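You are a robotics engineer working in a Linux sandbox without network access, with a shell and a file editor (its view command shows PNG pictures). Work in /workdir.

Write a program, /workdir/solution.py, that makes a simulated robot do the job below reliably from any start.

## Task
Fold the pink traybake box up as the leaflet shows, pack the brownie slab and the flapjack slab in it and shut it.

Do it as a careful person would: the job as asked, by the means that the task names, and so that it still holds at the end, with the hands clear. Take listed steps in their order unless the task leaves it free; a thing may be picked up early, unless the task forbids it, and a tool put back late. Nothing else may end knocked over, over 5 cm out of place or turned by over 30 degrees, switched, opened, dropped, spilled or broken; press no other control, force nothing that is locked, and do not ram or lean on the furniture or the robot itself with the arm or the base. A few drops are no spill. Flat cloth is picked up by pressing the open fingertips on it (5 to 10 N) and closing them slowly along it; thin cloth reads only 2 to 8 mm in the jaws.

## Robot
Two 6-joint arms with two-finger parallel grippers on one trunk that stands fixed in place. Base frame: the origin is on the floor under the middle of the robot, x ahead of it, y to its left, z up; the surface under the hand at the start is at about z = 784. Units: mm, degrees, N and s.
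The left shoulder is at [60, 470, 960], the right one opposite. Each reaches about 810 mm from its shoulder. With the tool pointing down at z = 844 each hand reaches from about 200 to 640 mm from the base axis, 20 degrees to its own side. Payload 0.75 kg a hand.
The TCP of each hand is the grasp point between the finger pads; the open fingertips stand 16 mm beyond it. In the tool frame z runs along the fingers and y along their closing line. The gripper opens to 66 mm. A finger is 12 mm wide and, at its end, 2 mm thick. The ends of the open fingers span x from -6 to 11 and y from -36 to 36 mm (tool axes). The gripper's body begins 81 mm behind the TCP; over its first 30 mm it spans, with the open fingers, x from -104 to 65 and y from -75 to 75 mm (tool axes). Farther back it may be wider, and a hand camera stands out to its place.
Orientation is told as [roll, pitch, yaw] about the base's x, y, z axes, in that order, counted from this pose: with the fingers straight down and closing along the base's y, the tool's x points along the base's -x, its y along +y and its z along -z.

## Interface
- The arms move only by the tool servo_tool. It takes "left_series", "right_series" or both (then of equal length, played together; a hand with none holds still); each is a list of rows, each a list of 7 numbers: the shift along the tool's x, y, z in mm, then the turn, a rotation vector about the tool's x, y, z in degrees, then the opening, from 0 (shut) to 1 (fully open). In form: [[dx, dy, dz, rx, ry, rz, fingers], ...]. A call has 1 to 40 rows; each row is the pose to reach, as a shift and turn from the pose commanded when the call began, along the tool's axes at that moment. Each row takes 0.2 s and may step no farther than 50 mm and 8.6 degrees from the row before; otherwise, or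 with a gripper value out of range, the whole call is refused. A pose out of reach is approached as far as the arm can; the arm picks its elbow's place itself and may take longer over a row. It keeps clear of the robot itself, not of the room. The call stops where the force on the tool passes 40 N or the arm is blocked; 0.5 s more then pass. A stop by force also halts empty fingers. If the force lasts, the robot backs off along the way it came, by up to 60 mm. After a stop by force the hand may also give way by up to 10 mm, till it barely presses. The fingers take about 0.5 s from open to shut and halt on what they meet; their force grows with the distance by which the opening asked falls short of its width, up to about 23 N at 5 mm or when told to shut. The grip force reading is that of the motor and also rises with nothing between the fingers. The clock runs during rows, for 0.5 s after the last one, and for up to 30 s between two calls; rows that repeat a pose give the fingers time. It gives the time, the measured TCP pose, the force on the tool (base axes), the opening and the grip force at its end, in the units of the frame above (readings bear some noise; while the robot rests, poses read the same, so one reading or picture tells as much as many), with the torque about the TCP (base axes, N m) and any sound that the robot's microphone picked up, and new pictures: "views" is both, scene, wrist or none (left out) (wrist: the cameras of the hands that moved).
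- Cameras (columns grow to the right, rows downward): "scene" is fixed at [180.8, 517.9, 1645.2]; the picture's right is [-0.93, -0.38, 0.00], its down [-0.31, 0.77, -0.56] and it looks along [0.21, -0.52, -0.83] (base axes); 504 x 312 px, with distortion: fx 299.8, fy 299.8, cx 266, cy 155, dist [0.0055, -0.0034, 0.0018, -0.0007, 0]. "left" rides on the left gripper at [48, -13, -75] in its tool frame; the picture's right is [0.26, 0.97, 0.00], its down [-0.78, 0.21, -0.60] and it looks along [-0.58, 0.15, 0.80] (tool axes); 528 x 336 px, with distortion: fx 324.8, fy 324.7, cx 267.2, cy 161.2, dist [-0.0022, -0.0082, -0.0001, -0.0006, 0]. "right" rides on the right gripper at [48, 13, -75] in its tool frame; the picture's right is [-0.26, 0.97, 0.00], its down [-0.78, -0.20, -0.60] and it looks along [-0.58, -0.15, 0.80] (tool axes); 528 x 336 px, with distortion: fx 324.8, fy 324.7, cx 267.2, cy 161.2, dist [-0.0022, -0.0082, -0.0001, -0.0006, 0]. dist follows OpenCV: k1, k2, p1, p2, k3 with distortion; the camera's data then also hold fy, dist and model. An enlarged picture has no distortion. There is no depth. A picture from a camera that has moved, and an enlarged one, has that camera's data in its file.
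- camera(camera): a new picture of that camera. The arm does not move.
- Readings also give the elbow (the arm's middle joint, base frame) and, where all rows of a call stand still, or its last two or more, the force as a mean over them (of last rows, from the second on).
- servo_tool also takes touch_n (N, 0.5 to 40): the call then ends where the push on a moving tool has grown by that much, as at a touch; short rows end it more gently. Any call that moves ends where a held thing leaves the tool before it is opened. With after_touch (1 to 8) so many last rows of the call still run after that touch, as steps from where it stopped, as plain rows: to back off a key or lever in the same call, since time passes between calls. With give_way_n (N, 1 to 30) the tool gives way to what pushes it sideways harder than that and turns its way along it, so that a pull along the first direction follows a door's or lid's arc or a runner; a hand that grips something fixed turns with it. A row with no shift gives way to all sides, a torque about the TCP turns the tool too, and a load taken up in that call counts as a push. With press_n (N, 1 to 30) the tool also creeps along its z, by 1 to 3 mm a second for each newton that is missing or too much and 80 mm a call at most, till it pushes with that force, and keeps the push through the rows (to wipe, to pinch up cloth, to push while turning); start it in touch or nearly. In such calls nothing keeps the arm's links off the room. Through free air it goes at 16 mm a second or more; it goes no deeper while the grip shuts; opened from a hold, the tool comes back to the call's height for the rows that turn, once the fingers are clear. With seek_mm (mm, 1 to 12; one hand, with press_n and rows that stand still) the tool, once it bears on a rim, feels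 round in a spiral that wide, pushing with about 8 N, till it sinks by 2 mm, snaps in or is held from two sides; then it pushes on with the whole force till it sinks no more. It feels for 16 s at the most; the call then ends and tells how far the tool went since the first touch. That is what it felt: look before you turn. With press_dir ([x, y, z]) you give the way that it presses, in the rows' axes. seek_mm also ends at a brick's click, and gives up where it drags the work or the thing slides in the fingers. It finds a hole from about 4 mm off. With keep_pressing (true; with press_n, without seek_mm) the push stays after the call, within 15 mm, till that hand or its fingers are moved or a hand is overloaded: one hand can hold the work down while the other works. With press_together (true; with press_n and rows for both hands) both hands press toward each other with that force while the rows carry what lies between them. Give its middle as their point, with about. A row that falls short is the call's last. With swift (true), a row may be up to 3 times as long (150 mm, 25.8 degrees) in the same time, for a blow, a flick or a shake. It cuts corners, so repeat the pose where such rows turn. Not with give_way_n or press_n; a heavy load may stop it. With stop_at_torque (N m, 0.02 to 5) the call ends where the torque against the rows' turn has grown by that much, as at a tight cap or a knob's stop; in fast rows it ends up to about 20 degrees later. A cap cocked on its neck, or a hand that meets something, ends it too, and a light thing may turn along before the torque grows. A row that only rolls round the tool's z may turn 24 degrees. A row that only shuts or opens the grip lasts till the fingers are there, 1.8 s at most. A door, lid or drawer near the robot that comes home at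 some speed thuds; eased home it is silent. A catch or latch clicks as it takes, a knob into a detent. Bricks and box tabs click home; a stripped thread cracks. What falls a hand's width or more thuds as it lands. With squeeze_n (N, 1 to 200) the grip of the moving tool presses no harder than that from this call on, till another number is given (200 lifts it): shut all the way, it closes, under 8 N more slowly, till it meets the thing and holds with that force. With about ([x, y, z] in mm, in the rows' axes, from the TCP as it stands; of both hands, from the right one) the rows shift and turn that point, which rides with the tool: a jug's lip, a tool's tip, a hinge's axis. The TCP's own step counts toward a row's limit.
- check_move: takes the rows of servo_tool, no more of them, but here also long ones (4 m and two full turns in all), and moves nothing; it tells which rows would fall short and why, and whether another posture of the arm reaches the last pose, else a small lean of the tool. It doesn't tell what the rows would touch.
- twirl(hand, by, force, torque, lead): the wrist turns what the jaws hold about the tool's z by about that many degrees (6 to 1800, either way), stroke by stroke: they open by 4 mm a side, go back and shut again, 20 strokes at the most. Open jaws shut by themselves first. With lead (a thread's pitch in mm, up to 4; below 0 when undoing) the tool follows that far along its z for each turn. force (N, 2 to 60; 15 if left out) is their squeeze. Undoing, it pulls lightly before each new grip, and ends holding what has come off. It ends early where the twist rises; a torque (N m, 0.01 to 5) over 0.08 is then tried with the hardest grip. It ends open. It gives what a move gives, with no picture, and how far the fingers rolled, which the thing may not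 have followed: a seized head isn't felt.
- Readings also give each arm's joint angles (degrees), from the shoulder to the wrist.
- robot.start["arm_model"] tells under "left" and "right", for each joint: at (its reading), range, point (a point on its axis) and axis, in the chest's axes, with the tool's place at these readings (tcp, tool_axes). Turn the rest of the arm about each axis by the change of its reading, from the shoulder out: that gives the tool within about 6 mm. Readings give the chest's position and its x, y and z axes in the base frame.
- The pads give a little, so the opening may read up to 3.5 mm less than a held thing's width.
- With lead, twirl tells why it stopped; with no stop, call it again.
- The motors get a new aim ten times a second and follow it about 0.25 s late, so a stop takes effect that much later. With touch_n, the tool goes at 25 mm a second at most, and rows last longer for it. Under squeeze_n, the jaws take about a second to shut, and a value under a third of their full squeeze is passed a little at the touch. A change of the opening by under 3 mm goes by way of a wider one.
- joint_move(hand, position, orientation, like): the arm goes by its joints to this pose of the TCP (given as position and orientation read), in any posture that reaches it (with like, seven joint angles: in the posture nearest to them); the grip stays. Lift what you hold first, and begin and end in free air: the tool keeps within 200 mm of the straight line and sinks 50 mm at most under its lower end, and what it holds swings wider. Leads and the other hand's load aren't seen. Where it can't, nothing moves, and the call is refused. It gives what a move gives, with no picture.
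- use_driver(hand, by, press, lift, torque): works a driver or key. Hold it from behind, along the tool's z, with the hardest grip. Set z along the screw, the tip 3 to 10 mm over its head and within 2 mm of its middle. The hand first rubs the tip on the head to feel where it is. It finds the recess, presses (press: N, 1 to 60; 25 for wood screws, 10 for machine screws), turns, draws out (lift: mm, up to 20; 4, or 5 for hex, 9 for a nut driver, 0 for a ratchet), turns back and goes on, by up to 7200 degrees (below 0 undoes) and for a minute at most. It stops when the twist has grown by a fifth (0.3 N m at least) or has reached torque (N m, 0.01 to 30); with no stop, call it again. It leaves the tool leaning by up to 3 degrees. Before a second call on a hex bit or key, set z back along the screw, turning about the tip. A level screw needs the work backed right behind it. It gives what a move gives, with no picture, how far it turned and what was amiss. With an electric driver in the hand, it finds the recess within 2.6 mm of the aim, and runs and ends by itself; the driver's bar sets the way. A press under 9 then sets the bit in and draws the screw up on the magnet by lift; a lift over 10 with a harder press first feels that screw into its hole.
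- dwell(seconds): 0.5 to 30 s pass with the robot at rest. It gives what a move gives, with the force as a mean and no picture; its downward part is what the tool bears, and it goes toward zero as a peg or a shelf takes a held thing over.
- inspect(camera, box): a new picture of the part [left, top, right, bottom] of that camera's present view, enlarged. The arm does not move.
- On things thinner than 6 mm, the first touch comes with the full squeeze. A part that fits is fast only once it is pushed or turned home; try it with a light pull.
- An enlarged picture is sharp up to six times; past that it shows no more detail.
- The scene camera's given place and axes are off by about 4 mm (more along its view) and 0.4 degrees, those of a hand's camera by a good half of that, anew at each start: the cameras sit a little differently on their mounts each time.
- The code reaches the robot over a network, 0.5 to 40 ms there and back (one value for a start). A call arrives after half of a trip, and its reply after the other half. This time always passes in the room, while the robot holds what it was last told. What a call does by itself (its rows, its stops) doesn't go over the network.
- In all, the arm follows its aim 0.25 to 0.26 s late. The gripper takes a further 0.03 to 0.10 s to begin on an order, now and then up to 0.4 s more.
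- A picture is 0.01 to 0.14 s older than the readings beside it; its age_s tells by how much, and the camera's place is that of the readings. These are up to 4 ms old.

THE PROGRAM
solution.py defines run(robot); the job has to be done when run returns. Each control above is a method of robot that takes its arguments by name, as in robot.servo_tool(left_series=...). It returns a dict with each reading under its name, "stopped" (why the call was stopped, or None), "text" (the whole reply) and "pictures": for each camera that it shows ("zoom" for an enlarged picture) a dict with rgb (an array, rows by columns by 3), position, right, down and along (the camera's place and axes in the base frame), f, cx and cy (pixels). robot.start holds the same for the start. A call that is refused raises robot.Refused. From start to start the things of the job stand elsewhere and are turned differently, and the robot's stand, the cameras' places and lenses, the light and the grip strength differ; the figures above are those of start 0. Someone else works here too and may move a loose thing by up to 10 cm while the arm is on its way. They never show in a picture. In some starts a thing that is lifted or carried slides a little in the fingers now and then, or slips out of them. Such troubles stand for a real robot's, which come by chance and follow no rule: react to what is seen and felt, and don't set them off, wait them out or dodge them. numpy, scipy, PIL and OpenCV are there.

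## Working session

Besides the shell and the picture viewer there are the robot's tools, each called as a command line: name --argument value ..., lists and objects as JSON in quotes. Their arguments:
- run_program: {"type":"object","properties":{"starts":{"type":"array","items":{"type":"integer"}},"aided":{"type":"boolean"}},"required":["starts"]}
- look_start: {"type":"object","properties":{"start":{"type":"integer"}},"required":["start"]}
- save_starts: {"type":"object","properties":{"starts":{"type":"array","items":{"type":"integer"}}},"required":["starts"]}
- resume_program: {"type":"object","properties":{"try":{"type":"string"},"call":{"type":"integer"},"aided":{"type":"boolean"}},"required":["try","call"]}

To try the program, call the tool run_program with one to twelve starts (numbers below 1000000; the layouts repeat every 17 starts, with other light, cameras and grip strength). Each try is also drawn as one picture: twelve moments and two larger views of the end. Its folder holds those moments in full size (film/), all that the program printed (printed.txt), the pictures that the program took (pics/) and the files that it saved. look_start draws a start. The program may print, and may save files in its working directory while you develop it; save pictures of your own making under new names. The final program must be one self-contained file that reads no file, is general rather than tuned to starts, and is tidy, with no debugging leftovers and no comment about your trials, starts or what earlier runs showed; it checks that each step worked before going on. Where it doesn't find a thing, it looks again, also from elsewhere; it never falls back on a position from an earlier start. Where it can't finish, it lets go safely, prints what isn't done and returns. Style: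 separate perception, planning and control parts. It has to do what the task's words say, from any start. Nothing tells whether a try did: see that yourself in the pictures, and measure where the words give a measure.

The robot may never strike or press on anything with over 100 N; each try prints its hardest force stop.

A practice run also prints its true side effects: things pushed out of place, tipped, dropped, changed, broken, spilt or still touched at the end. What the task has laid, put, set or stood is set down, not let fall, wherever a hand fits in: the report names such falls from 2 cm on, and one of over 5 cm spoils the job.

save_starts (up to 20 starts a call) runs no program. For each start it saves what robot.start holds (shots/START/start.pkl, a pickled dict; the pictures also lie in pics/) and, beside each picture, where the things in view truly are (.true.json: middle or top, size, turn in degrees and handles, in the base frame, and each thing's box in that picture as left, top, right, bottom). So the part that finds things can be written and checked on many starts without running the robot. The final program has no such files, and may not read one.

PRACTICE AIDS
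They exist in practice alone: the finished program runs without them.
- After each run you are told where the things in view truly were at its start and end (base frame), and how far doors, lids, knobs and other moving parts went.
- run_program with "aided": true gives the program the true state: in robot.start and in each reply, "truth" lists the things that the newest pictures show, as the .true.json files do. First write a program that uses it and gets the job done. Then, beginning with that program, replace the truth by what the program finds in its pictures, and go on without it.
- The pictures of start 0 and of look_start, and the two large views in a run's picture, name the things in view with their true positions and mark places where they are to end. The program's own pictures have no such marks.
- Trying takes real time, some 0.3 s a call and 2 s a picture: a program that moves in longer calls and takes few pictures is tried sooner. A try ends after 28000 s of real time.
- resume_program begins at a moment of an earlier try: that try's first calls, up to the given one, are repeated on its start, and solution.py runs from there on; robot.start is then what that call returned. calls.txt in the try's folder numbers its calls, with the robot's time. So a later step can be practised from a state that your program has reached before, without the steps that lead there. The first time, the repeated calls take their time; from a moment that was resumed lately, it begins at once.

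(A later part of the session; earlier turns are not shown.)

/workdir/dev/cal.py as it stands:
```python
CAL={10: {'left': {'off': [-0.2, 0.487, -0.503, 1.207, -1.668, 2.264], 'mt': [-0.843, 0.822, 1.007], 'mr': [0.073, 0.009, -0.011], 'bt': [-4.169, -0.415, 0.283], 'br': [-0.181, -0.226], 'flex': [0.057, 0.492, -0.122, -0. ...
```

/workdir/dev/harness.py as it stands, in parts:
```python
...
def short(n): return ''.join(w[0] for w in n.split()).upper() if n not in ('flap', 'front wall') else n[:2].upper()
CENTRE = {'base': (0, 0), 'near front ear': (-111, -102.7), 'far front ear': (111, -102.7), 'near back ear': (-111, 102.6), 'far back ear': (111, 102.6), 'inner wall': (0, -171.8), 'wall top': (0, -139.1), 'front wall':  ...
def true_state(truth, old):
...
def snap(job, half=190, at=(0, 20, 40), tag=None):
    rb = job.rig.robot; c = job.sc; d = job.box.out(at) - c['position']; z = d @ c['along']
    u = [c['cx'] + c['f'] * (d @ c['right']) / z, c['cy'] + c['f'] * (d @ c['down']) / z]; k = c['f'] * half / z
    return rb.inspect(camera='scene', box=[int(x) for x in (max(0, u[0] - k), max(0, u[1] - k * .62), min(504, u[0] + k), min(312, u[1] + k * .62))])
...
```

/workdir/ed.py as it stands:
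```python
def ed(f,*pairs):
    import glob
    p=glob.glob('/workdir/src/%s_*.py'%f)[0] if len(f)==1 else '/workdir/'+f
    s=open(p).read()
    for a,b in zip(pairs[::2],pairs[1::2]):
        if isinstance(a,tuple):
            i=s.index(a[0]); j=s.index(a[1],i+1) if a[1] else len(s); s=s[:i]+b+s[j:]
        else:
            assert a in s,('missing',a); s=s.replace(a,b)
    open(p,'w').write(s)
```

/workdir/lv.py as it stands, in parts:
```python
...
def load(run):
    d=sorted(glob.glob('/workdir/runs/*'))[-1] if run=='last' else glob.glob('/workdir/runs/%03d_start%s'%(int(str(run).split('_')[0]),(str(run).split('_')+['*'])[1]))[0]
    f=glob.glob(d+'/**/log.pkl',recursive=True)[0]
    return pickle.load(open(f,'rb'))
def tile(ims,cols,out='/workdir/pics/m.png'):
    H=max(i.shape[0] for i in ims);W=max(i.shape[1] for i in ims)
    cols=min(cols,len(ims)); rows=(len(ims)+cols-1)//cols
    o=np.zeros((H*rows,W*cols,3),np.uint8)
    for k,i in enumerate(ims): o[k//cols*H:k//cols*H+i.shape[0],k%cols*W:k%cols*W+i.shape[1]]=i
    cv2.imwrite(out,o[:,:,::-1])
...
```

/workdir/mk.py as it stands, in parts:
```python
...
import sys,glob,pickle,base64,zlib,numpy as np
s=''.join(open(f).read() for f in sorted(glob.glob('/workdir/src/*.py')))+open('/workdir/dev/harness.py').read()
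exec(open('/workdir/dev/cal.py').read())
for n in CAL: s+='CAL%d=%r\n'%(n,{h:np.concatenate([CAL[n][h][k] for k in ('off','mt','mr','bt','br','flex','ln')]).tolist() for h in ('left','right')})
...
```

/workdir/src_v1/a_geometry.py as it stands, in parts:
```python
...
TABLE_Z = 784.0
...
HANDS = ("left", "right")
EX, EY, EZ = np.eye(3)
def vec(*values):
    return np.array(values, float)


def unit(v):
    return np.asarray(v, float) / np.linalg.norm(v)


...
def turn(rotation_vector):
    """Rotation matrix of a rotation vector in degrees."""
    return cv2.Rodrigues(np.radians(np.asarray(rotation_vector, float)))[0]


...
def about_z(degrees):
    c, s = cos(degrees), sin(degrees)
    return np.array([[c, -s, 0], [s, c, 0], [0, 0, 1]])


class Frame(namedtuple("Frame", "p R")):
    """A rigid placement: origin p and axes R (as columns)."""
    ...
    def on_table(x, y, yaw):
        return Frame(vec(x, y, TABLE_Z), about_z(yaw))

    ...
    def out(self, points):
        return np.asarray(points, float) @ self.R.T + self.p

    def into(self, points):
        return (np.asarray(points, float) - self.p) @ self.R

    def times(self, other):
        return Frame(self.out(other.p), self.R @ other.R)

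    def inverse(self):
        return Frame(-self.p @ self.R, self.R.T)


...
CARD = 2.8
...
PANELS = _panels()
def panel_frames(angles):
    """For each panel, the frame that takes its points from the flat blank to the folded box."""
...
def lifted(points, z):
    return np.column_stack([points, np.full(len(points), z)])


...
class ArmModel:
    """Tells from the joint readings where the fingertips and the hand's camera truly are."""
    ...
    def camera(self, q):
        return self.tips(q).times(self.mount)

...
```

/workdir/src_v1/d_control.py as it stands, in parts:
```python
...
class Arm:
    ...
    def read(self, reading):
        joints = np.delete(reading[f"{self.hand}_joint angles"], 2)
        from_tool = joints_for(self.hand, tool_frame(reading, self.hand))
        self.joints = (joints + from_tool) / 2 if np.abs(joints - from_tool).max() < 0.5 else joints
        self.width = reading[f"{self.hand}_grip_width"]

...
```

```bash
cd /workdir && cat > src/b_perception.py <<'E'


# =============================================================================
# Perception
# =============================================================================

class Picture:
    """A picture with its camera's frame, its colours relative to white, and where the dark robot hides things."""

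    def __init__(self, data, frame, doubt):
        """`doubt` tells by how much (mm, degrees) the camera's frame may be off, as seen at what it looks at."""
        self.frame, self.doubt = frame, doubt
        self.focal, self.centre = vec(data["f"], data.get("fy", data["f"])), vec(data["cx"], data["cy"])
        self.distortion = data.get("dist", np.zeros(5))
        rgb = cv2.GaussianBlur(data["rgb"].astype("float32"), (0, 0), 0.6) + 6
        red, blue, light = np.log(rgb[..., 0] / rgb[..., 1]), np.log(rgb[..., 2] / rgb[..., 1]), rgb.mean(2)
        grey = (red < 0.22) & (rgb.max(2) < 250)
        grey &= light >= np.percentile(light[grey], 60) if grey.any() else False
        self.red, self.blue = (tint - (np.median(tint[grey]) if grey.any() else 0) for tint in (red, blue))
        pink = self.red + 1.5 * np.minimum(cv2.blur(self.blue, (3, 3)) + 0.03, 0)
        card = (pink > 0.3) & (light > 50)
        usual_pink, usual_light = (np.percentile(pink[card], 30), np.median(light[card])) if card.sum() > 300 else (0.45, 150)
        self.pink, self.light = np.clip(pink / usual_pink, 0, 1), light
        dark = ((light < 0.75 * usual_light) & (self.pink < 0.7)).astype("uint8")
        self.hidden = cv2.dilate(cv2.erode(dark, np.ones((5, 5))), np.ones((11, 11))).astype("float32")

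    def project(self, points):
        local = self.frame.into(points)
        x, y = np.moveaxis(np.clip(local[..., :2] / np.maximum(local[..., 2:], 1e-3), -1.6, 1.6), -1, 0)
        k1, k2, p1, p2, k3 = self.distortion
        r = x * x + y * y
        scale = 1 + r * (k1 + r * (k2 + r * k3))
        return np.stack([x * scale + 2 * p1 * x * y + p2 * (r + 2 * x * x),
                         y * scale + p1 * (r + 2 * y * y) + 2 * p2 * x * y], -1) * self.focal + self.centre

    def pixel_size(self, point):
        return np.linalg.norm(point - self.frame.p) / self.focal[0]


def sample(layer, pixels, outside=0.0):
    return ndimage.map_coordinates(layer, [pixels[..., 1], pixels[..., 0]], order=1, cval=outside)


def given_frame(data):
    u, _, v = np.linalg.svd(np.column_stack([data["right"], data["down"], data["along"]]))
    return Frame(vec(*data["position"]), u @ v)


# ---- following the box ------------------------------------------------------

Box = namedtuple("Box", "frame angles")
CREASES = list(PANELS)[1:]


def _rim_table():
    """Points along the flat panels' edges: place, the way out of the card, panel, and whether it is a cut edge."""
    slot = np.array([(26.5, -66.7), (63.3, -66.7), (63.3, -71.5), (26.5, -71.5)])
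    rings = [(i, panel.outline, 1) for i, panel in enumerate(PANELS.values())] + [(0, slot * (sx, 1), -1) for sx in (1, -1)]
    rows = []
    for index, ring, solid in rings:
        name = list(PANELS)[index]
        hinged = [panel for key, panel in PANELS.items() if panel.parent and name in (key, panel.parent)]
        sense = solid * np.sign(cv2.contourArea(ring.astype("float32"), True))
        for a, b in zip(lifted(ring, 0), lifted(np.roll(ring, -1, 0), 0)):
            length = np.linalg.norm(b - a)
            cut = all(max(abs((end - panel.hinge) @ panel.outward) for end in (a, b)) > 1 for panel in hinged)
            if length > 8:
                rows += [(a + s * unit(b - a), sense * np.cross(unit(b - a), EZ), index, cut)
                         for s in np.linspace(3, length - 3, int(length / 4))]
    return map(np.array, zip(*rows))


def hangs_on(name, crease):
    return name is not None and (name == crease or hangs_on(PANELS[name].parent, crease))


RIM, RIM_OUT, RIM_PANEL, RIM_CUT = _rim_table()
BORDERS = [ConvexHull(panel.outline).equations for panel in PANELS.values()]
MOVED_BY = np.array([[hangs_on(name, crease) for crease in CREASES] for name in PANELS])
Rims = namedtuple("Rims", "points across along panel")


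def visible_rims(box, picture):
    """The rim points at which a picture should show the pink end, with the ways across and along the rim."""
    frames = [box.frame.times(frame) for frame in panel_frames(box.angles).values()]
    eye = picture.frame.p
    origins, axes = (np.array(part)[RIM_PANEL] for part in zip(*frames))
    normal, outward = axes[:, :, 2], np.einsum("nij,nj->ni", axes, RIM_OUT)
    middle = np.einsum("nij,nj->ni", axes, RIM + CARD / 2 * EZ) + origins
    sight = units(eye - middle)
    slant = np.sum(sight * normal, 1, keepdims=True)
    points, along = middle + np.sign(slant) * CARD / 2 * normal, np.cross(normal, outward)
    across = np.sign(slant) * units(np.cross(along, sight))
    hidden, backed = np.zeros((2, len(points)), bool)
    for index, (frame, border) in enumerate(zip(frames, BORDERS)):
        start = frame.into(eye)
        rays = frame.into([points, points + 4 * across]) - start
        t = (CARD / 2 - start[2]) / (rays[..., 2] + 1e-9)
        outside = ((start[:2] + t[..., None] * rays[..., :2]) @ border[:, :2].T + border[:, 2]).max(-1)
        hidden |= (outside[0] < 2) & (t[0] > 0) & (t[0] < 1) & (RIM_PANEL != index)
        backed |= (outside[1] < 1) & (t[1] > 0)
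    cut_shows = RIM_CUT & (2 * np.sum((middle - points) * across, 1) > max(picture.pixel_size(box.frame.p), 1.0))
    keep = ~hidden & (cut_shows | ~backed) & (np.abs(slant[:, 0]) > 0.1)
    return Rims(points[keep], across[keep], along[keep], RIM_PANEL[keep])


def find_rims(picture, rims, reach):
    """Where across each rim, within `reach` mm, the pink falls off most: offset, fall, and whether the place shows."""
    step = max(0.7 * picture.pixel_size(rims.points.mean(0)), 0.45) if len(rims.points) else 1.0
    count = int(reach / step) + 4
    offsets = np.arange(-count, count + 1) * step
    start, end, beside = picture.project(rims.points + np.array([0 * rims.along, rims.across, 1.3 * rims.along]))
    pixels = start[:, None] + offsets[:, None] * (end - start)[:, None]
    pink = np.mean([sample(picture.pink, pixels + k * (beside - start)[:, None]) for k in (-1, 0, 1)], 0)
    shows = sample(picture.hidden, pixels, 1.0) == 0
    fall, offsets = (pink[:, :-4] - pink[:, 4:]) * (shows[:, :-4] & shows[:, 4:]), offsets[2:-2]
    best = 1 + np.argmax((fall * (1 - 0.35 * (offsets / offsets[-1]) ** 2))[:, 1:-1], 1)
    before, peak, after = (fall[np.arange(len(fall)), best + k] for k in (-1, 0, 1))
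    offset = offsets[best] + step / 2 * np.clip((before - after) / np.minimum(before - 2 * peak + after, -1e-6), -2, 2)
    return offset, peak * (peak >= np.maximum(before, after)), shows[:, count - 2] & shows[:, count + 2]


def support(box, pictures, crease):
    """How well the pictures bear out the rims that hang on a crease."""
    total = 0.0
    for picture in pictures:
        rims = visible_rims(box, picture)
        rims = Rims(*(part[MOVED_BY[rims.panel, CREASES.index(crease)]] for part in rims))
        offset, fall, shows = find_rims(picture, rims, 2.5)
        total += np.sum((np.minimum(fall, 0.6) / (1 + (offset / 4) ** 2) - 0.2)[shows])
    return total


def search_angle(box, pictures, crease):
    """Tries all angles of one crease; the inner wall's takes the narrow wall top along."""
    def turned(by):
        share = 0.45 * (crease == "inner wall")
        return box._replace(angles={**box.angles, crease: box.angles[crease] + (1 - share) * by,
                                    "wall top": box.angles["wall top"] + share * by})

    now = box.angles[crease] + box.angles["wall top"] * (crease == "inner wall")
    low, high = (-3 if PANELS[crease].parent == "base" else -33), (185 if crease == "inner wall" else 125)
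    turns = [by for by in np.arange(-210, 210, 3.5) if low < now + by < high or by == 0]
    return turned(max(turns, key=lambda by: support(turned(by), pictures, crease) - min(abs(by) / 10, 2)))


def search_place(box, pictures, reach):
    """Tries places and turns of the whole box within `reach` mm, on ever finer grids."""
    step = reach / 6
    while True:
        grid = np.array(list(product(range(-6, 7), range(-6, 7), [0]))) * step
        turns = np.arange(-5, 6) * step / 3.3
        scores = np.zeros((len(turns), len(grid)))
        for picture in pictures:
            rims = visible_rims(box, picture)
            pairs = rims.points[::3] - box.frame.p + np.multiply.outer([-0.8 * step, 0.8 * step], rims.across[::3])
            for score, by in zip(scores, turns):
                pixels = picture.project(pairs[:, None] @ about_z(by).T + grid[:, None] + box.frame.p)
                inner, outer = sample(picture.pink, pixels)
                score += np.sum((inner - outer - 0.1) * (sample(picture.hidden, pixels[1], 1.0) == 0), 1)
        i, j = np.unravel_index(np.argmax(scores - np.linalg.norm(grid, axis=1) / reach), scores.shape)
        box = box._replace(frame=Frame(box.frame.p + grid[j], about_z(turns[i]) @ box.frame.R))
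        if step < 4:
            return box
        step /= 2.7


Fit = namedtuple("Fit", "box covariance shown matched")


def fit(box, pictures, doubts, reaches=(7, 4, 2.5, 2.5)):
    """Moves the box, its creases and the pictures' frames till the rims lie on the edges that the pictures show.

    `doubts` are the spreads of the box's x, y and yaw and of each crease. The result tells the covariance of these
    and of each picture's shift and turn, and for each panel how many rim points showed and how many matched.
    """
    spreads = np.concatenate([doubts] + [np.repeat(picture.doubt, 3) for picture in pictures])
    change = np.zeros(len(spreads))
    for reach in reaches:
        rows, offsets, noises, panels, shown = [], [], [], [], np.zeros(len(PANELS))
        frames = [box.frame.times(frame) for frame in panel_frames(box.angles).values()][1:]
        hinges = [(frame.out(PANELS[name].hinge), frame.R @ np.cross(PANELS[name].outward, EZ))
                  for name, frame in zip(CREASES, frames)]
        for i, picture in enumerate(pictures):
            rims = visible_rims(box, picture)
            offset, fall, shows = find_rims(picture, rims, reach)
            lever = [np.radians(np.cross(rims.points - origin, rims.across)) @ axis
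                     for origin, axis in [(box.frame.p, EZ), *hinges, (aim_point(picture.frame), np.eye(3))]]
            row = np.zeros((len(offset), len(spreads)))
            row[:, :len(doubts)] = np.column_stack([rims.across[:, :2], lever[0], np.transpose(lever[1:-1]) * MOVED_BY[rims.panel]])
            row[:, len(doubts) + 6 * i:][:, :6] = -np.column_stack([rims.across, lever[-1]])
            found = fall > 0.25
            rows.append(row[found]), offsets.append(offset[found]), panels.append(rims.panel[found])
            noises.append(0.4 + 0.5 * np.linalg.norm(rims.points[found] - picture.frame.p, axis=1) / picture.focal[0])
            shown += np.bincount(rims.panel[shows | found], minlength=len(PANELS))
        rows, offsets, noises, panels = map(np.concatenate, (rows, offsets, noises, panels))
        step = np.zeros(len(spreads))
        for width in np.geomspace(reach, max(reach / 5, 0.8), 6):
            weights = 1 / noises ** 2 / (1 + ((offsets - rows @ step) / width) ** 2) ** 2
            covariance = np.linalg.inv(rows.T * weights @ rows + np.diag(spreads ** -2.0))
            step = covariance @ (rows.T * weights @ offsets - change / spreads ** 2)
        change += step
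        box = Box(Frame(box.frame.p + (*step[:2], 0), about_z(step[2]) @ box.frame.R),
                  {name: box.angles[name] + by for name, by in zip(CREASES, step[3:])})
        for picture, (shift, tilt) in zip(pictures, step[len(doubts):].reshape(-1, 2, 3)):
            pivot, R = aim_point(picture.frame), turn(tilt)
            picture.frame = Frame(pivot + shift - R @ pivot, R).times(picture.frame)
    matched = np.bincount(panels[np.abs(offsets - rows @ step) < 1.5 * noises], minlength=len(PANELS))
    return Fit(box, covariance, shown, matched)


def aim_point(camera):
    """The point of a camera's axis about which its frame is taken to be off: at the fingertips, or at the table."""
    height = camera.p[2] - TABLE_Z
    return camera.out(EZ * (100 if height < 600 else -height / camera.R[2, 2]))
E
python3 - <<'E'
from ed import ed
ed('a','''def sin(degrees)''','''def units(rows):
    return rows / (np.linalg.norm(rows, axis=-1, keepdims=True) + 1e-12)


def sin(degrees)''')
E
cat > pv.py <<'E'
"""offline perception helpers"""
import sys,glob,time; sys.path.insert(0,'/workdir')
import lv
exec(''.join(open(f).read() for f in sorted(glob.glob('/workdir/src/*.py')))+open('/workdir/dev/harness.py').read())
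exec(open('/workdir/dev/cal.py').read())
def models(n): return {h:ArmModel(h,np.concatenate([CAL[n][h][k] for k in ('off','mt','mr','bt','br','flex','ln')])) for h in HANDS}
def draw(box,pic,rgb,s=1.5,layer=False,text=''):
    im=rgb if not layer else np.dstack([pic.pink*255,pic.pink*255,np.maximum(pic.pink*255,pic.hidden*120)]).astype('uint8')
    im=cv2.resize(im,None,fx=s,fy=s,interpolation=cv2.INTER_CUBIC)
    if box:
        r=visible_rims(box,pic); o,f,sh=find_rims(pic,r,2.5)
        for u,oo,ff,ss in zip(pic.project(r.points),o,f,sh):
            cv2.circle(im,tuple(((u+.5)*s-.5).round().astype(int)),1,(0,200,0) if ff>.25 and abs(oo)<1.3 else (255,0,0) if ss else (0,0,255),-1)
    cv2.putText(im,text,(3,14),0,.5,(255,255,0)); return im
E
cat > /tmp/c.py <<'E'
exec(open('/workdir/pv.py').read())
run=sys.argv[1]; M=models(int(run.split('_')[1])); L=lv.load(run); ang={}; corr=None; ims=[]; rng=np.random.default_rng(0)
show=[int(a) for a in sys.argv[2:]]
for i,e in enumerate(L):
    P=e['r'].get('pictures') or {}
    if 'zoom' not in P: continue
    old=dict(ang); fr,ang,T=true_state(e['r']['truth'],ang); d=P['zoom']; tb=Box(fr,ang)
    if corr is None:
        p=Picture(d,given_frame(d),(12,.4)); b=search_place(tb,[p],40); p.frame=tb.frame.times(b.frame.inverse()).times(p.frame)
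        f=fit(tb,[p],np.full(17,1e-3)); corr=p.frame.times(given_frame(d).inverse()); print(f.shown.sum(),f.matched.sum())
    t=time.time()
    pics=[Picture(d,corr.times(given_frame(d)),(.3,.03))]
    mv=[n for n in CREASES if abs(ang[n]-old.get(n,0))>6]
    b=Box(Frame.on_table(*(fr.p[:2]+rng.normal(0,5,2)),fr.yaw+rng.normal()),{n:a+rng.normal()*(8 if n in mv else 1.5*(abs(a)>3)) for n,a in ang.items()})
    b=search_place(b,pics,18)
    for n in mv:
        if n!='wall top': b=search_angle(b,pics,n)
    f=fit(b,pics,np.r_[5,5,2,[8 if n in mv else 3 if abs(ang[n])>3 else .5 for n in CREASES]]); sd=np.sqrt(np.diag(f.covariance))
    print(e['n'],(f.box.frame.p-fr.p)[:2],'%.1f'%(f.box.frame.yaw-fr.yaw),'%d/%d'%(f.matched.sum(),f.shown.sum()),' '.join('%s%.0f%+.0f~%.0f'%(short(n),ang[n],f.box.angles[n]-ang[n],s) for n,s in zip(CREASES,sd[3:]) if abs(f.box.angles[n]-ang[n])>2))
    if e['n'] in show: ims+=[draw(f.box,pics[0],d['rgb'],1.4),draw(None,pics[0],d['rgb'],1.4,True)]
print(time.time()-t)
if ims: lv.tile(ims,2)
E
python3 /tmp/c.py 40_28 192 408
```

```text
434.0 344
15 [0.1 0.2] -0.0 347/434 
27 [-0.1  0.1] 0.0 253/304 
32 [0.1 0. ] -0.0 240/281 
42 [0.3 0.5] -0.0 231/288 
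47 [0.4 0.6] 0.1 273/350 
59 [0.1 0.9] -0.1 192/257 WT10+8~5 IW25-7~5
64 [0.1 0.7] -0.1 185/253 WT-0-4~5 IW9+6~5
80 [-0.5 -1.2] 0.1 185/217 NFE-25-2~1 NBE-25+13~8
85 [1.1 1.4] 0.0 151/203 
95 [0.7 0.7] -0.0 228/278 FFE-21+13~8
100 [1.1 1.1] 0.1 214/271 
108 [0.9 0.8] 0.1 215/267 FS78+2~1 FFE-17-2~3
113 [1.2 1. ] 0.1 175/213 FFE-17+5~3
123 [0.7 0.7] -0.0 191/231 NBE145-146~1 FFE-17-3~2
128 [1.1 0.7] 0.1 165/206 NBE86-87~1
145 [0.4 0.9] -0.1 204/226 NFE146-5~8 FFE-17+4~3
150 [0.5 0.3] 0.1 246/266 NFE86+3~3
165 [0.3 0.2] -0.0 252/277 FFE152-4~4
170 [0.1 0.2] 0.1 232/249 
178 [0.3 0.1] 0.1 255/282 
182 [0.4 0.3] 0.1 260/286 
188 [0.9 0.2] 0.2 217/282 
192 [0.4 0. ] 0.1 178/208 
201 [0.3 0.3] -0.1 221/246 
210 [-0.3 -0.8] -0.0 208/283 WT8+43~5 IW20+29~6 NBE86-3~1 FBE86+3~3
215 [0.3 0.1] -0.0 239/267 FR50+3~1 WT1-12~6 IW12+10~6
224 [0.1 1. ] -0.1 275/316 
236 [-0.8  0.6] -0.1 216/305 WT80+5~5 IW100+5~6 NFE90-4~3 NBE85-2~1 FS90-3~1
242 [-0.8  0.7] -0.2 250/320 IW100+3~3
253 [-0.2  1. ] -0.1 341/388 IW100-2~3
263 [-1.4  0.4] -0.2 230/292 NBE85-3~1
268 [-0.1  0.8] -0.0 241/281 NBE85-2~1
278 [-0.2  0.7] -0.0 336/385 NBE85-2~1
289 [-1.2  0.5] -0.3 257/324 IW100+2~3 NS90+2~0 NBE85-3~1 FS90-2~1
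294 [-0.9  0.4] -0.2 253/330 NBE85-3~1
305 [-0.3  2.1] -0.1 271/323 
317 [-0.2  2.2] -0.1 195/236 WT80-4~3 FFE90-3~3
322 [1.1 2.3] 0.3 192/279 FR90+2~1
332 [1.  2.4] 0.2 204/283 
337 [0.9 2.8] 0.1 223/304 
349 [1.2 2.6] 0.3 213/279 FL35+4~2 NFE90-3~3
354 [-0.8  1.4] -0.1 244/303 IW99-4~3 NBE85-3~1 FS90-2~1
369 [-0.5  2.1] 0.0 179/251 NW160+2~7 FW7+3~3
374 [1.3 3.2] 0.3 225/286 IW99-2~3 FBE85-2~3
385 [0.5 2. ] 0.1 281/323 WT80+2~3 IW99-3~3 FBE85+3~3
390 [0.8 2.4] 0.0 270/324 FW93+20~8 FBE85-3~3
403 [0.8 3.1] 0.3 197/245 
408 [0.7 3.2] 0.3 197/227 FL64+3~2
413 [0.4 2.1] 0.0 250/279 
421 [1.3 3.7] -0.0 219/266 FFE90+3~3
426 [-0.3  1.9] -0.0 296/342 NFE90-3~3 NBE85-2~1
437 [ 1.9 -7. ] 0.3 17/83 BW90+19~4 L22-4~7
444 [1.1 2.4] -0.2 217/273 BW42-2~1 L9+2~1
455 [ 2.4 16. ] 0.1 142/306 WT91-9~8 BW32+4~1 L14-3~1 FL103+13~1 NS90-3~1 FS90+3~1
459 [-1.4  3.7] -0.1 250/305 FL46+3~1 NS90+3~1 FFE90+4~3
461 [0.5 4.2] -0.0 212/244 FL49+2~1
463 [0.6 4.3] 0.0 205/249 
467 [0.6 3.9] -0.1 239/301 
0.13102960586547852
```

View /workdir/pics/m.png

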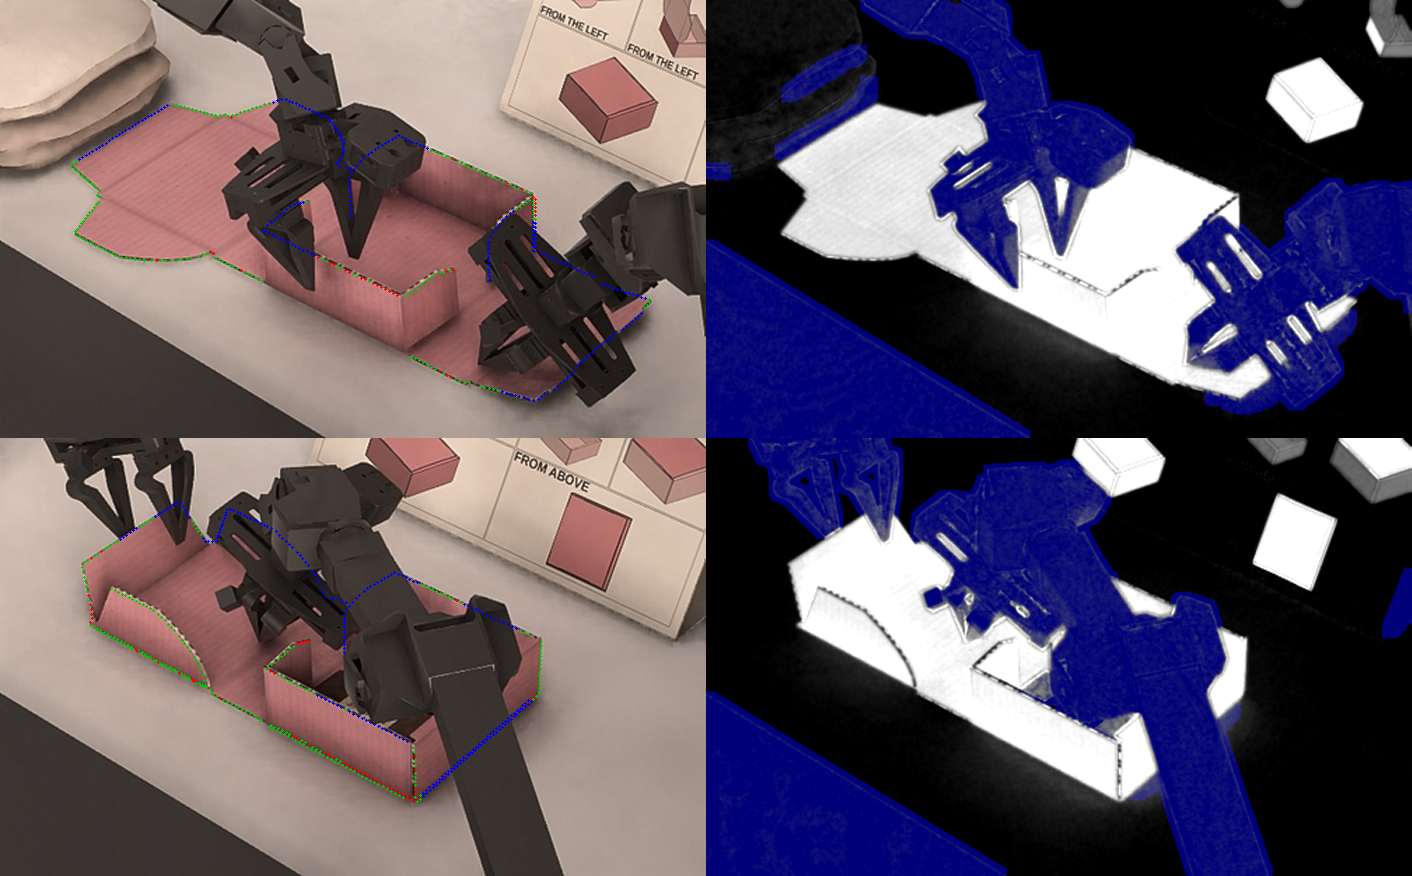

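```bash
cd /workdir && ls -la . src dev && wc -l src/*.py && cat src/a_geometry.py
```

```text
.:
total 144
drwxr-xr-x 10 agent agent  4096 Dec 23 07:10 .
drwxr-xr-x 22 root  root   4096 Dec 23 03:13 ..
drwxr-xr-x  2 agent agent  4096 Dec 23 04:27 __pycache__
-rw-r--r--  1 agent agent  1959 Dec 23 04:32 design.py
drwxr-xr-x  2 agent agent  4096 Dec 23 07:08 dev
-rw-r--r--  1 agent agent  3960 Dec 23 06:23 dry.py
-rw-r--r--  1 agent agent   391 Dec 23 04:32 ed.py
-rw-r--r--  1 agent agent  1724 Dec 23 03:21 geo.py
-rw-r--r--  1 agent agent  1698 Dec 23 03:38 lv.py
-rw-r--r--  1 agent agent   826 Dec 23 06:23 mk.py
-rw-r--r--  1 agent agent   124 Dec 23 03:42 mk.sh
-rw-r--r--  1 agent agent   968 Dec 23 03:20 mont.py
-rwxr-xr-x  1 agent agent   223 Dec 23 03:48 o.sh
drwxr-xr-x  2 agent agent  4096 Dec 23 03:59 pics
-rw-r--r--  1 agent agent   965 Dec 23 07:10 pv.py
drwxr-xr-x 46 agent agent  4096 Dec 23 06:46 runs
drwxr-xr-x 19 agent agent  4096 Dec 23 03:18 shots
-rw-r--r--  1 agent agent 57329 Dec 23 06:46 solution.py
drwxr-xr-x  2 agent agent  4096 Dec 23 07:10 src
drwxr-xr-x  2 agent agent  4096 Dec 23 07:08 src_v1
-rw-r--r--  1 agent agent   234 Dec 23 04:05 st.py
drwxr-xr-x  3 agent agent  4096 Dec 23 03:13 start0

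dev:
total 92
drwxr-xr-x  2 agent agent 4096 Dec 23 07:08 .
drwxr-xr-x 10 agent agent 4096 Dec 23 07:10 ..
-rw-r--r--  1 agent agent 3998 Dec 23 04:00 arm.py
-rw-r--r--  1 agent agent 1459 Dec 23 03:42 cal.py
-rw-r--r--  1 agent agent 4661 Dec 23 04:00 ctl.py
-rw-r--r--  1 agent agent  912 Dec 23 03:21 e1.py
-rw-r--r--  1 agent agent 1060 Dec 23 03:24 e2.py
-rw-r--r--  1 agent agent 1185 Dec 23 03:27 e3.py
-rw-r--r--  1 agent agent 1218 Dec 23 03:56 e4.py
-rw-r--r--  1 agent agent  994 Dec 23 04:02 e5.py
-rw-r--r--  1 agent agent 1093 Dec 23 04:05 e6.py
-rw-r--r--  1 agent agent 1142 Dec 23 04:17 e7.py
-rw-r--r--  1 agent agent  781 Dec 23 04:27 e8.py
-rw-r--r--  1 agent agent 7825 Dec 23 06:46 harness.py
-rw-r--r--  1 agent agent 2403 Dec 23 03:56 kin.py
-rw-r--r--  1 agent agent 1089 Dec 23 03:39 off.py
-rw-r--r--  1 agent agent  570 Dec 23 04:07 state.py
-rw-r--r--  1 agent agent 2040 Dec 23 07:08 t2.py
-rw-r--r--  1 agent agent 3916 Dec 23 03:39 vis.py
-rw-r--r--  1 agent agent 1436 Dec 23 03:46 x.py
-rw-r--r--  1 agent agent  125 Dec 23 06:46 x1.py

src:
total 72
drwxr-xr-x  2 agent agent  4096 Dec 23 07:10 .
drwxr-xr-x 10 agent agent  4096 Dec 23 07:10 ..
-rw-r--r--  1 agent agent 12056 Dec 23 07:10 a_geometry.py
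-rw-r--r--  1 agent agent 12364 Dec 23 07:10 b_perception.py
-rw-r--r--  1 agent agent 11118 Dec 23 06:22 c_planning.py
-rw-r--r--  1 agent agent  9200 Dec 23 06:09 d_control.py
-rw-r--r--  1 agent agent 11853 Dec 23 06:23 e_job.py
  305 src/a_geometry.py
  215 src/b_perception.py
  240 src/c_planning.py
  176 src/d_control.py
  289 src/e_job.py
 1225 total
"""Fold the pink traybake box, pack the brownie and the flapjack in it and shut it.

The file has four parts: geometry (box, hand and arm models), perception (finding
things and calibrating the arms from pictures), planning (hand paths in the box's
frame) and control (running the paths, and the job with its checks).

Box frame: origin on the table under the middle of the base, Y toward the lid,
X toward the far side wall, Z up. Units are mm, degrees, N and s.
"""
import re
from collections import namedtuple
from itertools import product

import cv2
import numpy as np
from scipy import ndimage
from scipy.optimize import least_squares
from scipy.spatial import ConvexHull

# =============================================================================
# Geometry
# =============================================================================

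TABLE_Z = 784.0
TABLE_FRICTION = 0.35
HANDS = ("left", "right")
EX, EY, EZ = np.eye(3)


def vec(*values):
    return np.array(values, float)


def unit(v):
    return np.asarray(v, float) / np.linalg.norm(v)


def units(rows):
    return rows / (np.linalg.norm(rows, axis=-1, keepdims=True) + 1e-12)


def sin(degrees):
    return np.sin(np.radians(degrees))


def cos(degrees):
    return np.cos(np.radians(degrees))


def bearing(x, y):
    return np.degrees(np.arctan2(y, x))


def wrap(degrees, period=360.0):
    return (degrees + period / 2) % period - period / 2


def turn(rotation_vector):
    """Rotation matrix of a rotation vector in degrees."""
    return cv2.Rodrigues(np.radians(np.asarray(rotation_vector, float)))[0]


def turn_of(matrix):
    """Rotation vector, in degrees, of a rotation matrix."""
    axis = vec(matrix[2, 1] - matrix[1, 2], matrix[0, 2] - matrix[2, 0], matrix[1, 0] - matrix[0, 1]) / 2
    size = np.linalg.norm(axis)
    return axis * bearing((np.trace(matrix) - 1) / 2, size) / max(size, 1e-12)


def about_y(degrees):
    c, s = cos(degrees), sin(degrees)
    return np.array([[c, 0, s], [0, 1, 0], [-s, 0, c]])


def about_z(degrees):
    c, s = cos(degrees), sin(degrees)
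    return np.array([[c, -s, 0], [s, c, 0], [0, 0, 1]])


class Frame(namedtuple("Frame", "p R")):
    """A rigid placement: origin p and axes R (as columns)."""

    @staticmethod
    def on_table(x, y, yaw):
        return Frame(vec(x, y, TABLE_Z), about_z(yaw))

    @property
    def yaw(self):
        return bearing(self.R[0, 0], self.R[1, 0])

    def out(self, points):
        return np.asarray(points, float) @ self.R.T + self.p

    def into(self, points):
        return (np.asarray(points, float) - self.p) @ self.R

    def times(self, other):
        return Frame(self.out(other.p), self.R @ other.R)

    def inverse(self):
        return Frame(-self.p @ self.R, self.R.T)


# ---- the box ----------------------------------------------------------------

CARD = 2.8
Panel = namedtuple("Panel", "parent hinge outward outline")


def _panels():
    """The blank's panels as they lie flat, each after the panel that it hangs on."""
    def across(*half):
        return np.array(list(half) + [(-x, y) for x, y in half[::-1]], float)

    def strip(parent, y, *half):
        return Panel(parent, vec(0, y, CARD / 2), np.sign(y) * EY, across(*half))

    panels = {
        "base": Panel(None, None, None, across((81.5, -76.5), (81.5, 76.5))),
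        "front wall": strip("base", -76.5, (83.1, -76.5), (83.1, -135.6)),
        "wall top": strip("front wall", -135.6, (78.7, -135.6), (78.7, -142.5)),
        "inner wall": strip("wall top", -142.5, (78.7, -142.5), (75.6, -198.1), (62, -198.1), (60, -201.1),
                            (29, -201.1), (27, -198.1)),
        "back wall": strip("base", 76.5, (81.4, 76.5), (81.4, 135.6)),
        "lid": strip("back wall", 135.6, (77.7, 135.6), (77.7, 278.7)),
        "flap": strip("lid", 278.7, (72.2, 278.7), (60.5, 328.3)),
    }
    ear = np.array([(84.5, 73.2), (138.8, 73.2), (138.8, 112.3), (129, 132.3), (84.5, 132.3)])
    wall = np.array([(81.5, -73.4), (140.7, -73.4), (140.7, 73.4), (81.5, 73.4)])
    wing = np.array([(77.7, 141.9), (91.5, 146.7), (104.7, 157.6), (117.3, 174.7), (128.3, 197.8),
                     (128.3, 251), (77.7, 270.7)])
    for side, sx in (("near", -1), ("far", 1)):
        panels[f"{side} side"] = Panel("base", vec(81.5 * sx, 0, CARD / 2), sx * EX, wall * (sx, 1))
        panels[f"{side} wing"] = Panel("lid", vec(77 * sx, 0, CARD / 2), sx * EX, wing * (sx, 1))
        for end, sy in (("front", -1), ("back", 1)):
            panels[f"{side} {end} ear"] = Panel(f"{side} side", vec(0, 73.2 * sy, CARD / 2), sy * EY, ear * (sx, sy))
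    return panels


PANELS = _panels()


def panel_frames(angles):
    """For each panel, the frame that takes its points from the flat blank to the folded box."""
    frames = {"base": Frame(np.zeros(3), np.eye(3))}
    for name, panel in PANELS.items():
        if panel.parent:
            R = turn(np.cross(panel.outward, EZ) * angles.get(name, 0.0))
            frames[name] = frames[panel.parent].times(Frame(panel.hinge - R @ panel.hinge, R))
    return frames


def lifted(points, z):
    return np.column_stack([points, np.full(len(points), z)])


def rim_points(outline, step):
    """Points about `step` apart round a polygon."""
    return np.vstack([np.linspace(a, b, int(np.linalg.norm(b - a) / step) + 1, endpoint=False)
                      for a, b in zip(outline, np.roll(outline, -1, 0))])


def rest_angle(held_at):
    """Where a crease springs back to after it has been held at an angle for some seconds."""
    return 0.64 * max(0.0, held_at - 12)


SLABS = ("brownie", "flapjack")
SLAB = vec(46, 110, 18)  # a slab's frame lies on the table, with Y along its length

# ---- the hand ---------------------------------------------------------------

OPEN = 66.0
TIP = vec(2.5, 0, 16)  # the point midway between the fingertips, in the tool frame
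DOWN = np.diag([-1.0, 1.0, -1.0])


class Solid:
    """A convex body."""

    def __init__(self, points):
        self.points = np.array(points, float)
        self.planes = np.unique(ConvexHull(self.points).equations.round(6), axis=0)

    @staticmethod
    def of_slices(*slices):
        """From rectangles (z, x from, x to, y from, y to)."""
        return Solid([(x, y, z) for z, x0, x1, y0, y1 in slices for x in (x0, x1) for y in (y0, y1)])

    def distance(self, points):
        """A lower bound of each point's distance; negative inside."""
        return (points @ self.planes[:, :3].T + self.planes[:, 3]).max(-1)


# In tool axes, from TIP; the finger is the one on the +y side, with the jaws shut.
FINGER = Solid.of_slices((0, -5.2, 5.2, 0, 2.3), (-58, -23, 26, 5, 27), (-72, -27, 28, 6, 30), (-90, -19, 19, 6, 30))
PALM = (
    Solid.of_slices((-86, -19, 23, -76, 76), (-112, -19, 23, -76, 76)),  # rail
    Solid.of_slices((-100, -30, 32, -22, 22), (-225, -30, 30, -28, 28)),  # motor and wrist
    Solid.of_slices((-115, -108, -30, -23, 23), (-155, -108, -30, -23, 23)),  # bracket
    Solid.of_slices((-88, 30, 66, -28, 28), (-116, 30, 66, -28, 28)),  # camera
)


def finger_distance(points, gap, side):
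    """Distance from one finger (side +1 or -1) of points given in the hand's frame."""
    return FINGER.distance(points * (1, side, 1) - gap / 2 * EY)


def hand_distance(points, gap):
    return np.min([finger_distance(points, gap, side) for side in (1, -1)] + [s.distance(points) for s in PALM], 0)


def hand_corners(gap):
    """The corners of each of the hand's solids."""
    return [(FINGER.points + gap / 2 * EY) * (1, side, 1) for side in (1, -1)] + [s.points for s in PALM]


# ---- the arms ---------------------------------------------------------------

SHOULDER = {"left": vec(60, 470, 960), "right": vec(60, -470, 960)}
MIRROR = {"left": -1, "right": 1}
UPPER_ARM, FOREARM, WRIST_TO_TCP = vec(59.55, 0, 300), 300.0, 199.7
JOINT_RANGE = np.array([[-175, 175], [-104, 70], [24, 178], [-172, 172], [-103, 124], [-172, 172.0]])
STAND_FRONT, STAND_TOP = 182.0, 833.0
Chain = namedtuple("Chain", "points axes tool")


def chain(hand, q):
    """A point on each joint's axis, the axes, and the tool's frame."""
    s, shoulder = MIRROR[hand], SHOULDER[hand]
    R0 = about_z(s * q[0])
    R1 = R0 @ about_y(q[1])
    R2 = R1 @ about_y(q[2])
    R3 = R2 @ about_z(s * q[3])
    R = R3 @ about_y(q[4]) @ about_z(s * q[5])
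    elbow = shoulder + R1 @ UPPER_ARM
    wrist = elbow + FOREARM * R2[:, 2]
    return Chain(np.array([shoulder, shoulder, elbow, wrist, wrist, wrist]),
                 np.array([s * EZ, R0[:, 1], R0[:, 1], s * R2[:, 2], R3[:, 1], s * R[:, 2]]),
                 Frame(wrist + WRIST_TO_TCP * R[:, 2], R))


def joints_for(hand, tool):
    """Joint angles, elbow up and wrist bent down, for a tool frame; the arm is straight where it is too far."""
    s = MIRROR[hand]
    w = tool.p - WRIST_TO_TCP * tool.R[:, 2] - SHOULDER[hand]
    upper, crank = np.linalg.norm(UPPER_ARM), bearing(UPPER_ARM[2], UPPER_ARM[0])
    bend = np.degrees(np.arccos(np.clip((w @ w - upper ** 2 - FOREARM ** 2) / (2 * upper * FOREARM), -1, 1)))
    swing = bearing(w[0], w[1])
    lift = bearing(w[2], np.hypot(w[0], w[1])) - bearing(upper + FOREARM * cos(bend), FOREARM * sin(bend))
    M = (about_z(swing) @ about_y(lift + bend)).T @ tool.R
    return vec(s * swing, lift - crank, bend + crank, s * bearing(M[0, 2], M[1, 2]),
               bearing(M[2, 2], np.hypot(M[0, 2], M[1, 2])), s * bearing(-M[2, 0], M[2, 1]))


def gravity_levers(links):
    """Gravity's torque on each joint per unit of weight out along the upper arm, forearm, tool z and tool x."""
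    points, axes, tool = links
    arms = np.array([(points[2] - points[1]) / FOREARM, (points[3] - points[2]) / FOREARM, tool.R[:, 2], tool.R[:, 0]])
    levers = np.outer(axes[:, 1], arms[:, 0]) - np.outer(axes[:, 0], arms[:, 1])
    levers[2:, 0] = levers[3:, 1] = 0
    return levers


class ArmModel:
    """Tells from the joint readings where the fingertips and the hand's camera truly are."""

    # Unknowns: joint offsets, camera shift and tilt, stand shift and tilt, flex under weight, link lengths.
    OFFSET, CAMERA_SHIFT, CAMERA_TILT = slice(0, 6), slice(6, 9), slice(9, 12)
    STAND_SHIFT, STAND_TILT, FLEX, LENGTH = slice(12, 15), slice(15, 17), slice(17, 21), slice(21, 23)
    USUAL = np.r_[np.zeros(17), 0, 0.3, 0, 0, -1.5, -0.7]
    SPREAD = np.r_[[1.5] * 3, [3] * 3, [2.3] * 3, [0.25] * 3, 4, 4, 2, 0.7, 0.7, 0.7, 0.7, 0.4, 0.4, 2, 2]

    def __init__(self, hand, errors=USUAL):
        self.hand, self.errors = hand, np.array(errors)
        s = MIRROR[hand]
        right, along = unit([-0.2559 * s, 0.9667, 0]), unit([-0.5767, -0.15266 * s, 0.8025])
        mount = Frame(vec(47.7, 12.65 * s, -74.8), np.column_stack([right, np.cross(along, right), along]))
        self.mount = Frame(errors[self.CAMERA_SHIFT] - TIP, turn(errors[self.CAMERA_TILT])).times(mount)
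        tilt = turn([*errors[self.STAND_TILT], 0])
        self.stand = Frame(SHOULDER[hand] - tilt @ SHOULDER[hand] + errors[self.STAND_SHIFT], tilt)

    def tips(self, q):
        levers = gravity_levers(chain(self.hand, q))
        load = np.r_[levers[1:3] @ (1, 0.5, 0.15, 0), levers[3:5, 2]]
        points, _, tool = chain(self.hand, q + self.errors[self.OFFSET] + np.r_[0, self.errors[self.FLEX] * load, 0])
        longer = self.errors[self.LENGTH] @ (points[2:4] - points[1:3]) / FOREARM
        return self.stand.times(Frame(tool.out(TIP) + longer, tool.R))

    def camera(self, q):
        return self.tips(q).times(self.mount)

    def readings_for(self, tips):
        """The joint readings at which the fingertips are truly at this frame."""
        aim = Frame(tips.p - tips.R @ TIP - 15 * unit(tips.p - SHOULDER[self.hand]), tips.R)
        for _ in range(4):
            got = self.tips(joints_for(self.hand, aim))
            aim = Frame(aim.p + tips.p - got.p, tips.R @ got.R.T @ aim.R)
        return joints_for(self.hand, aim)


def reachable(model, tips):
    q = model.readings_for(tips)
    return bool(np.all(q > JOINT_RANGE[:, 0]) and np.all(q < JOINT_RANGE[:, 1]))
```

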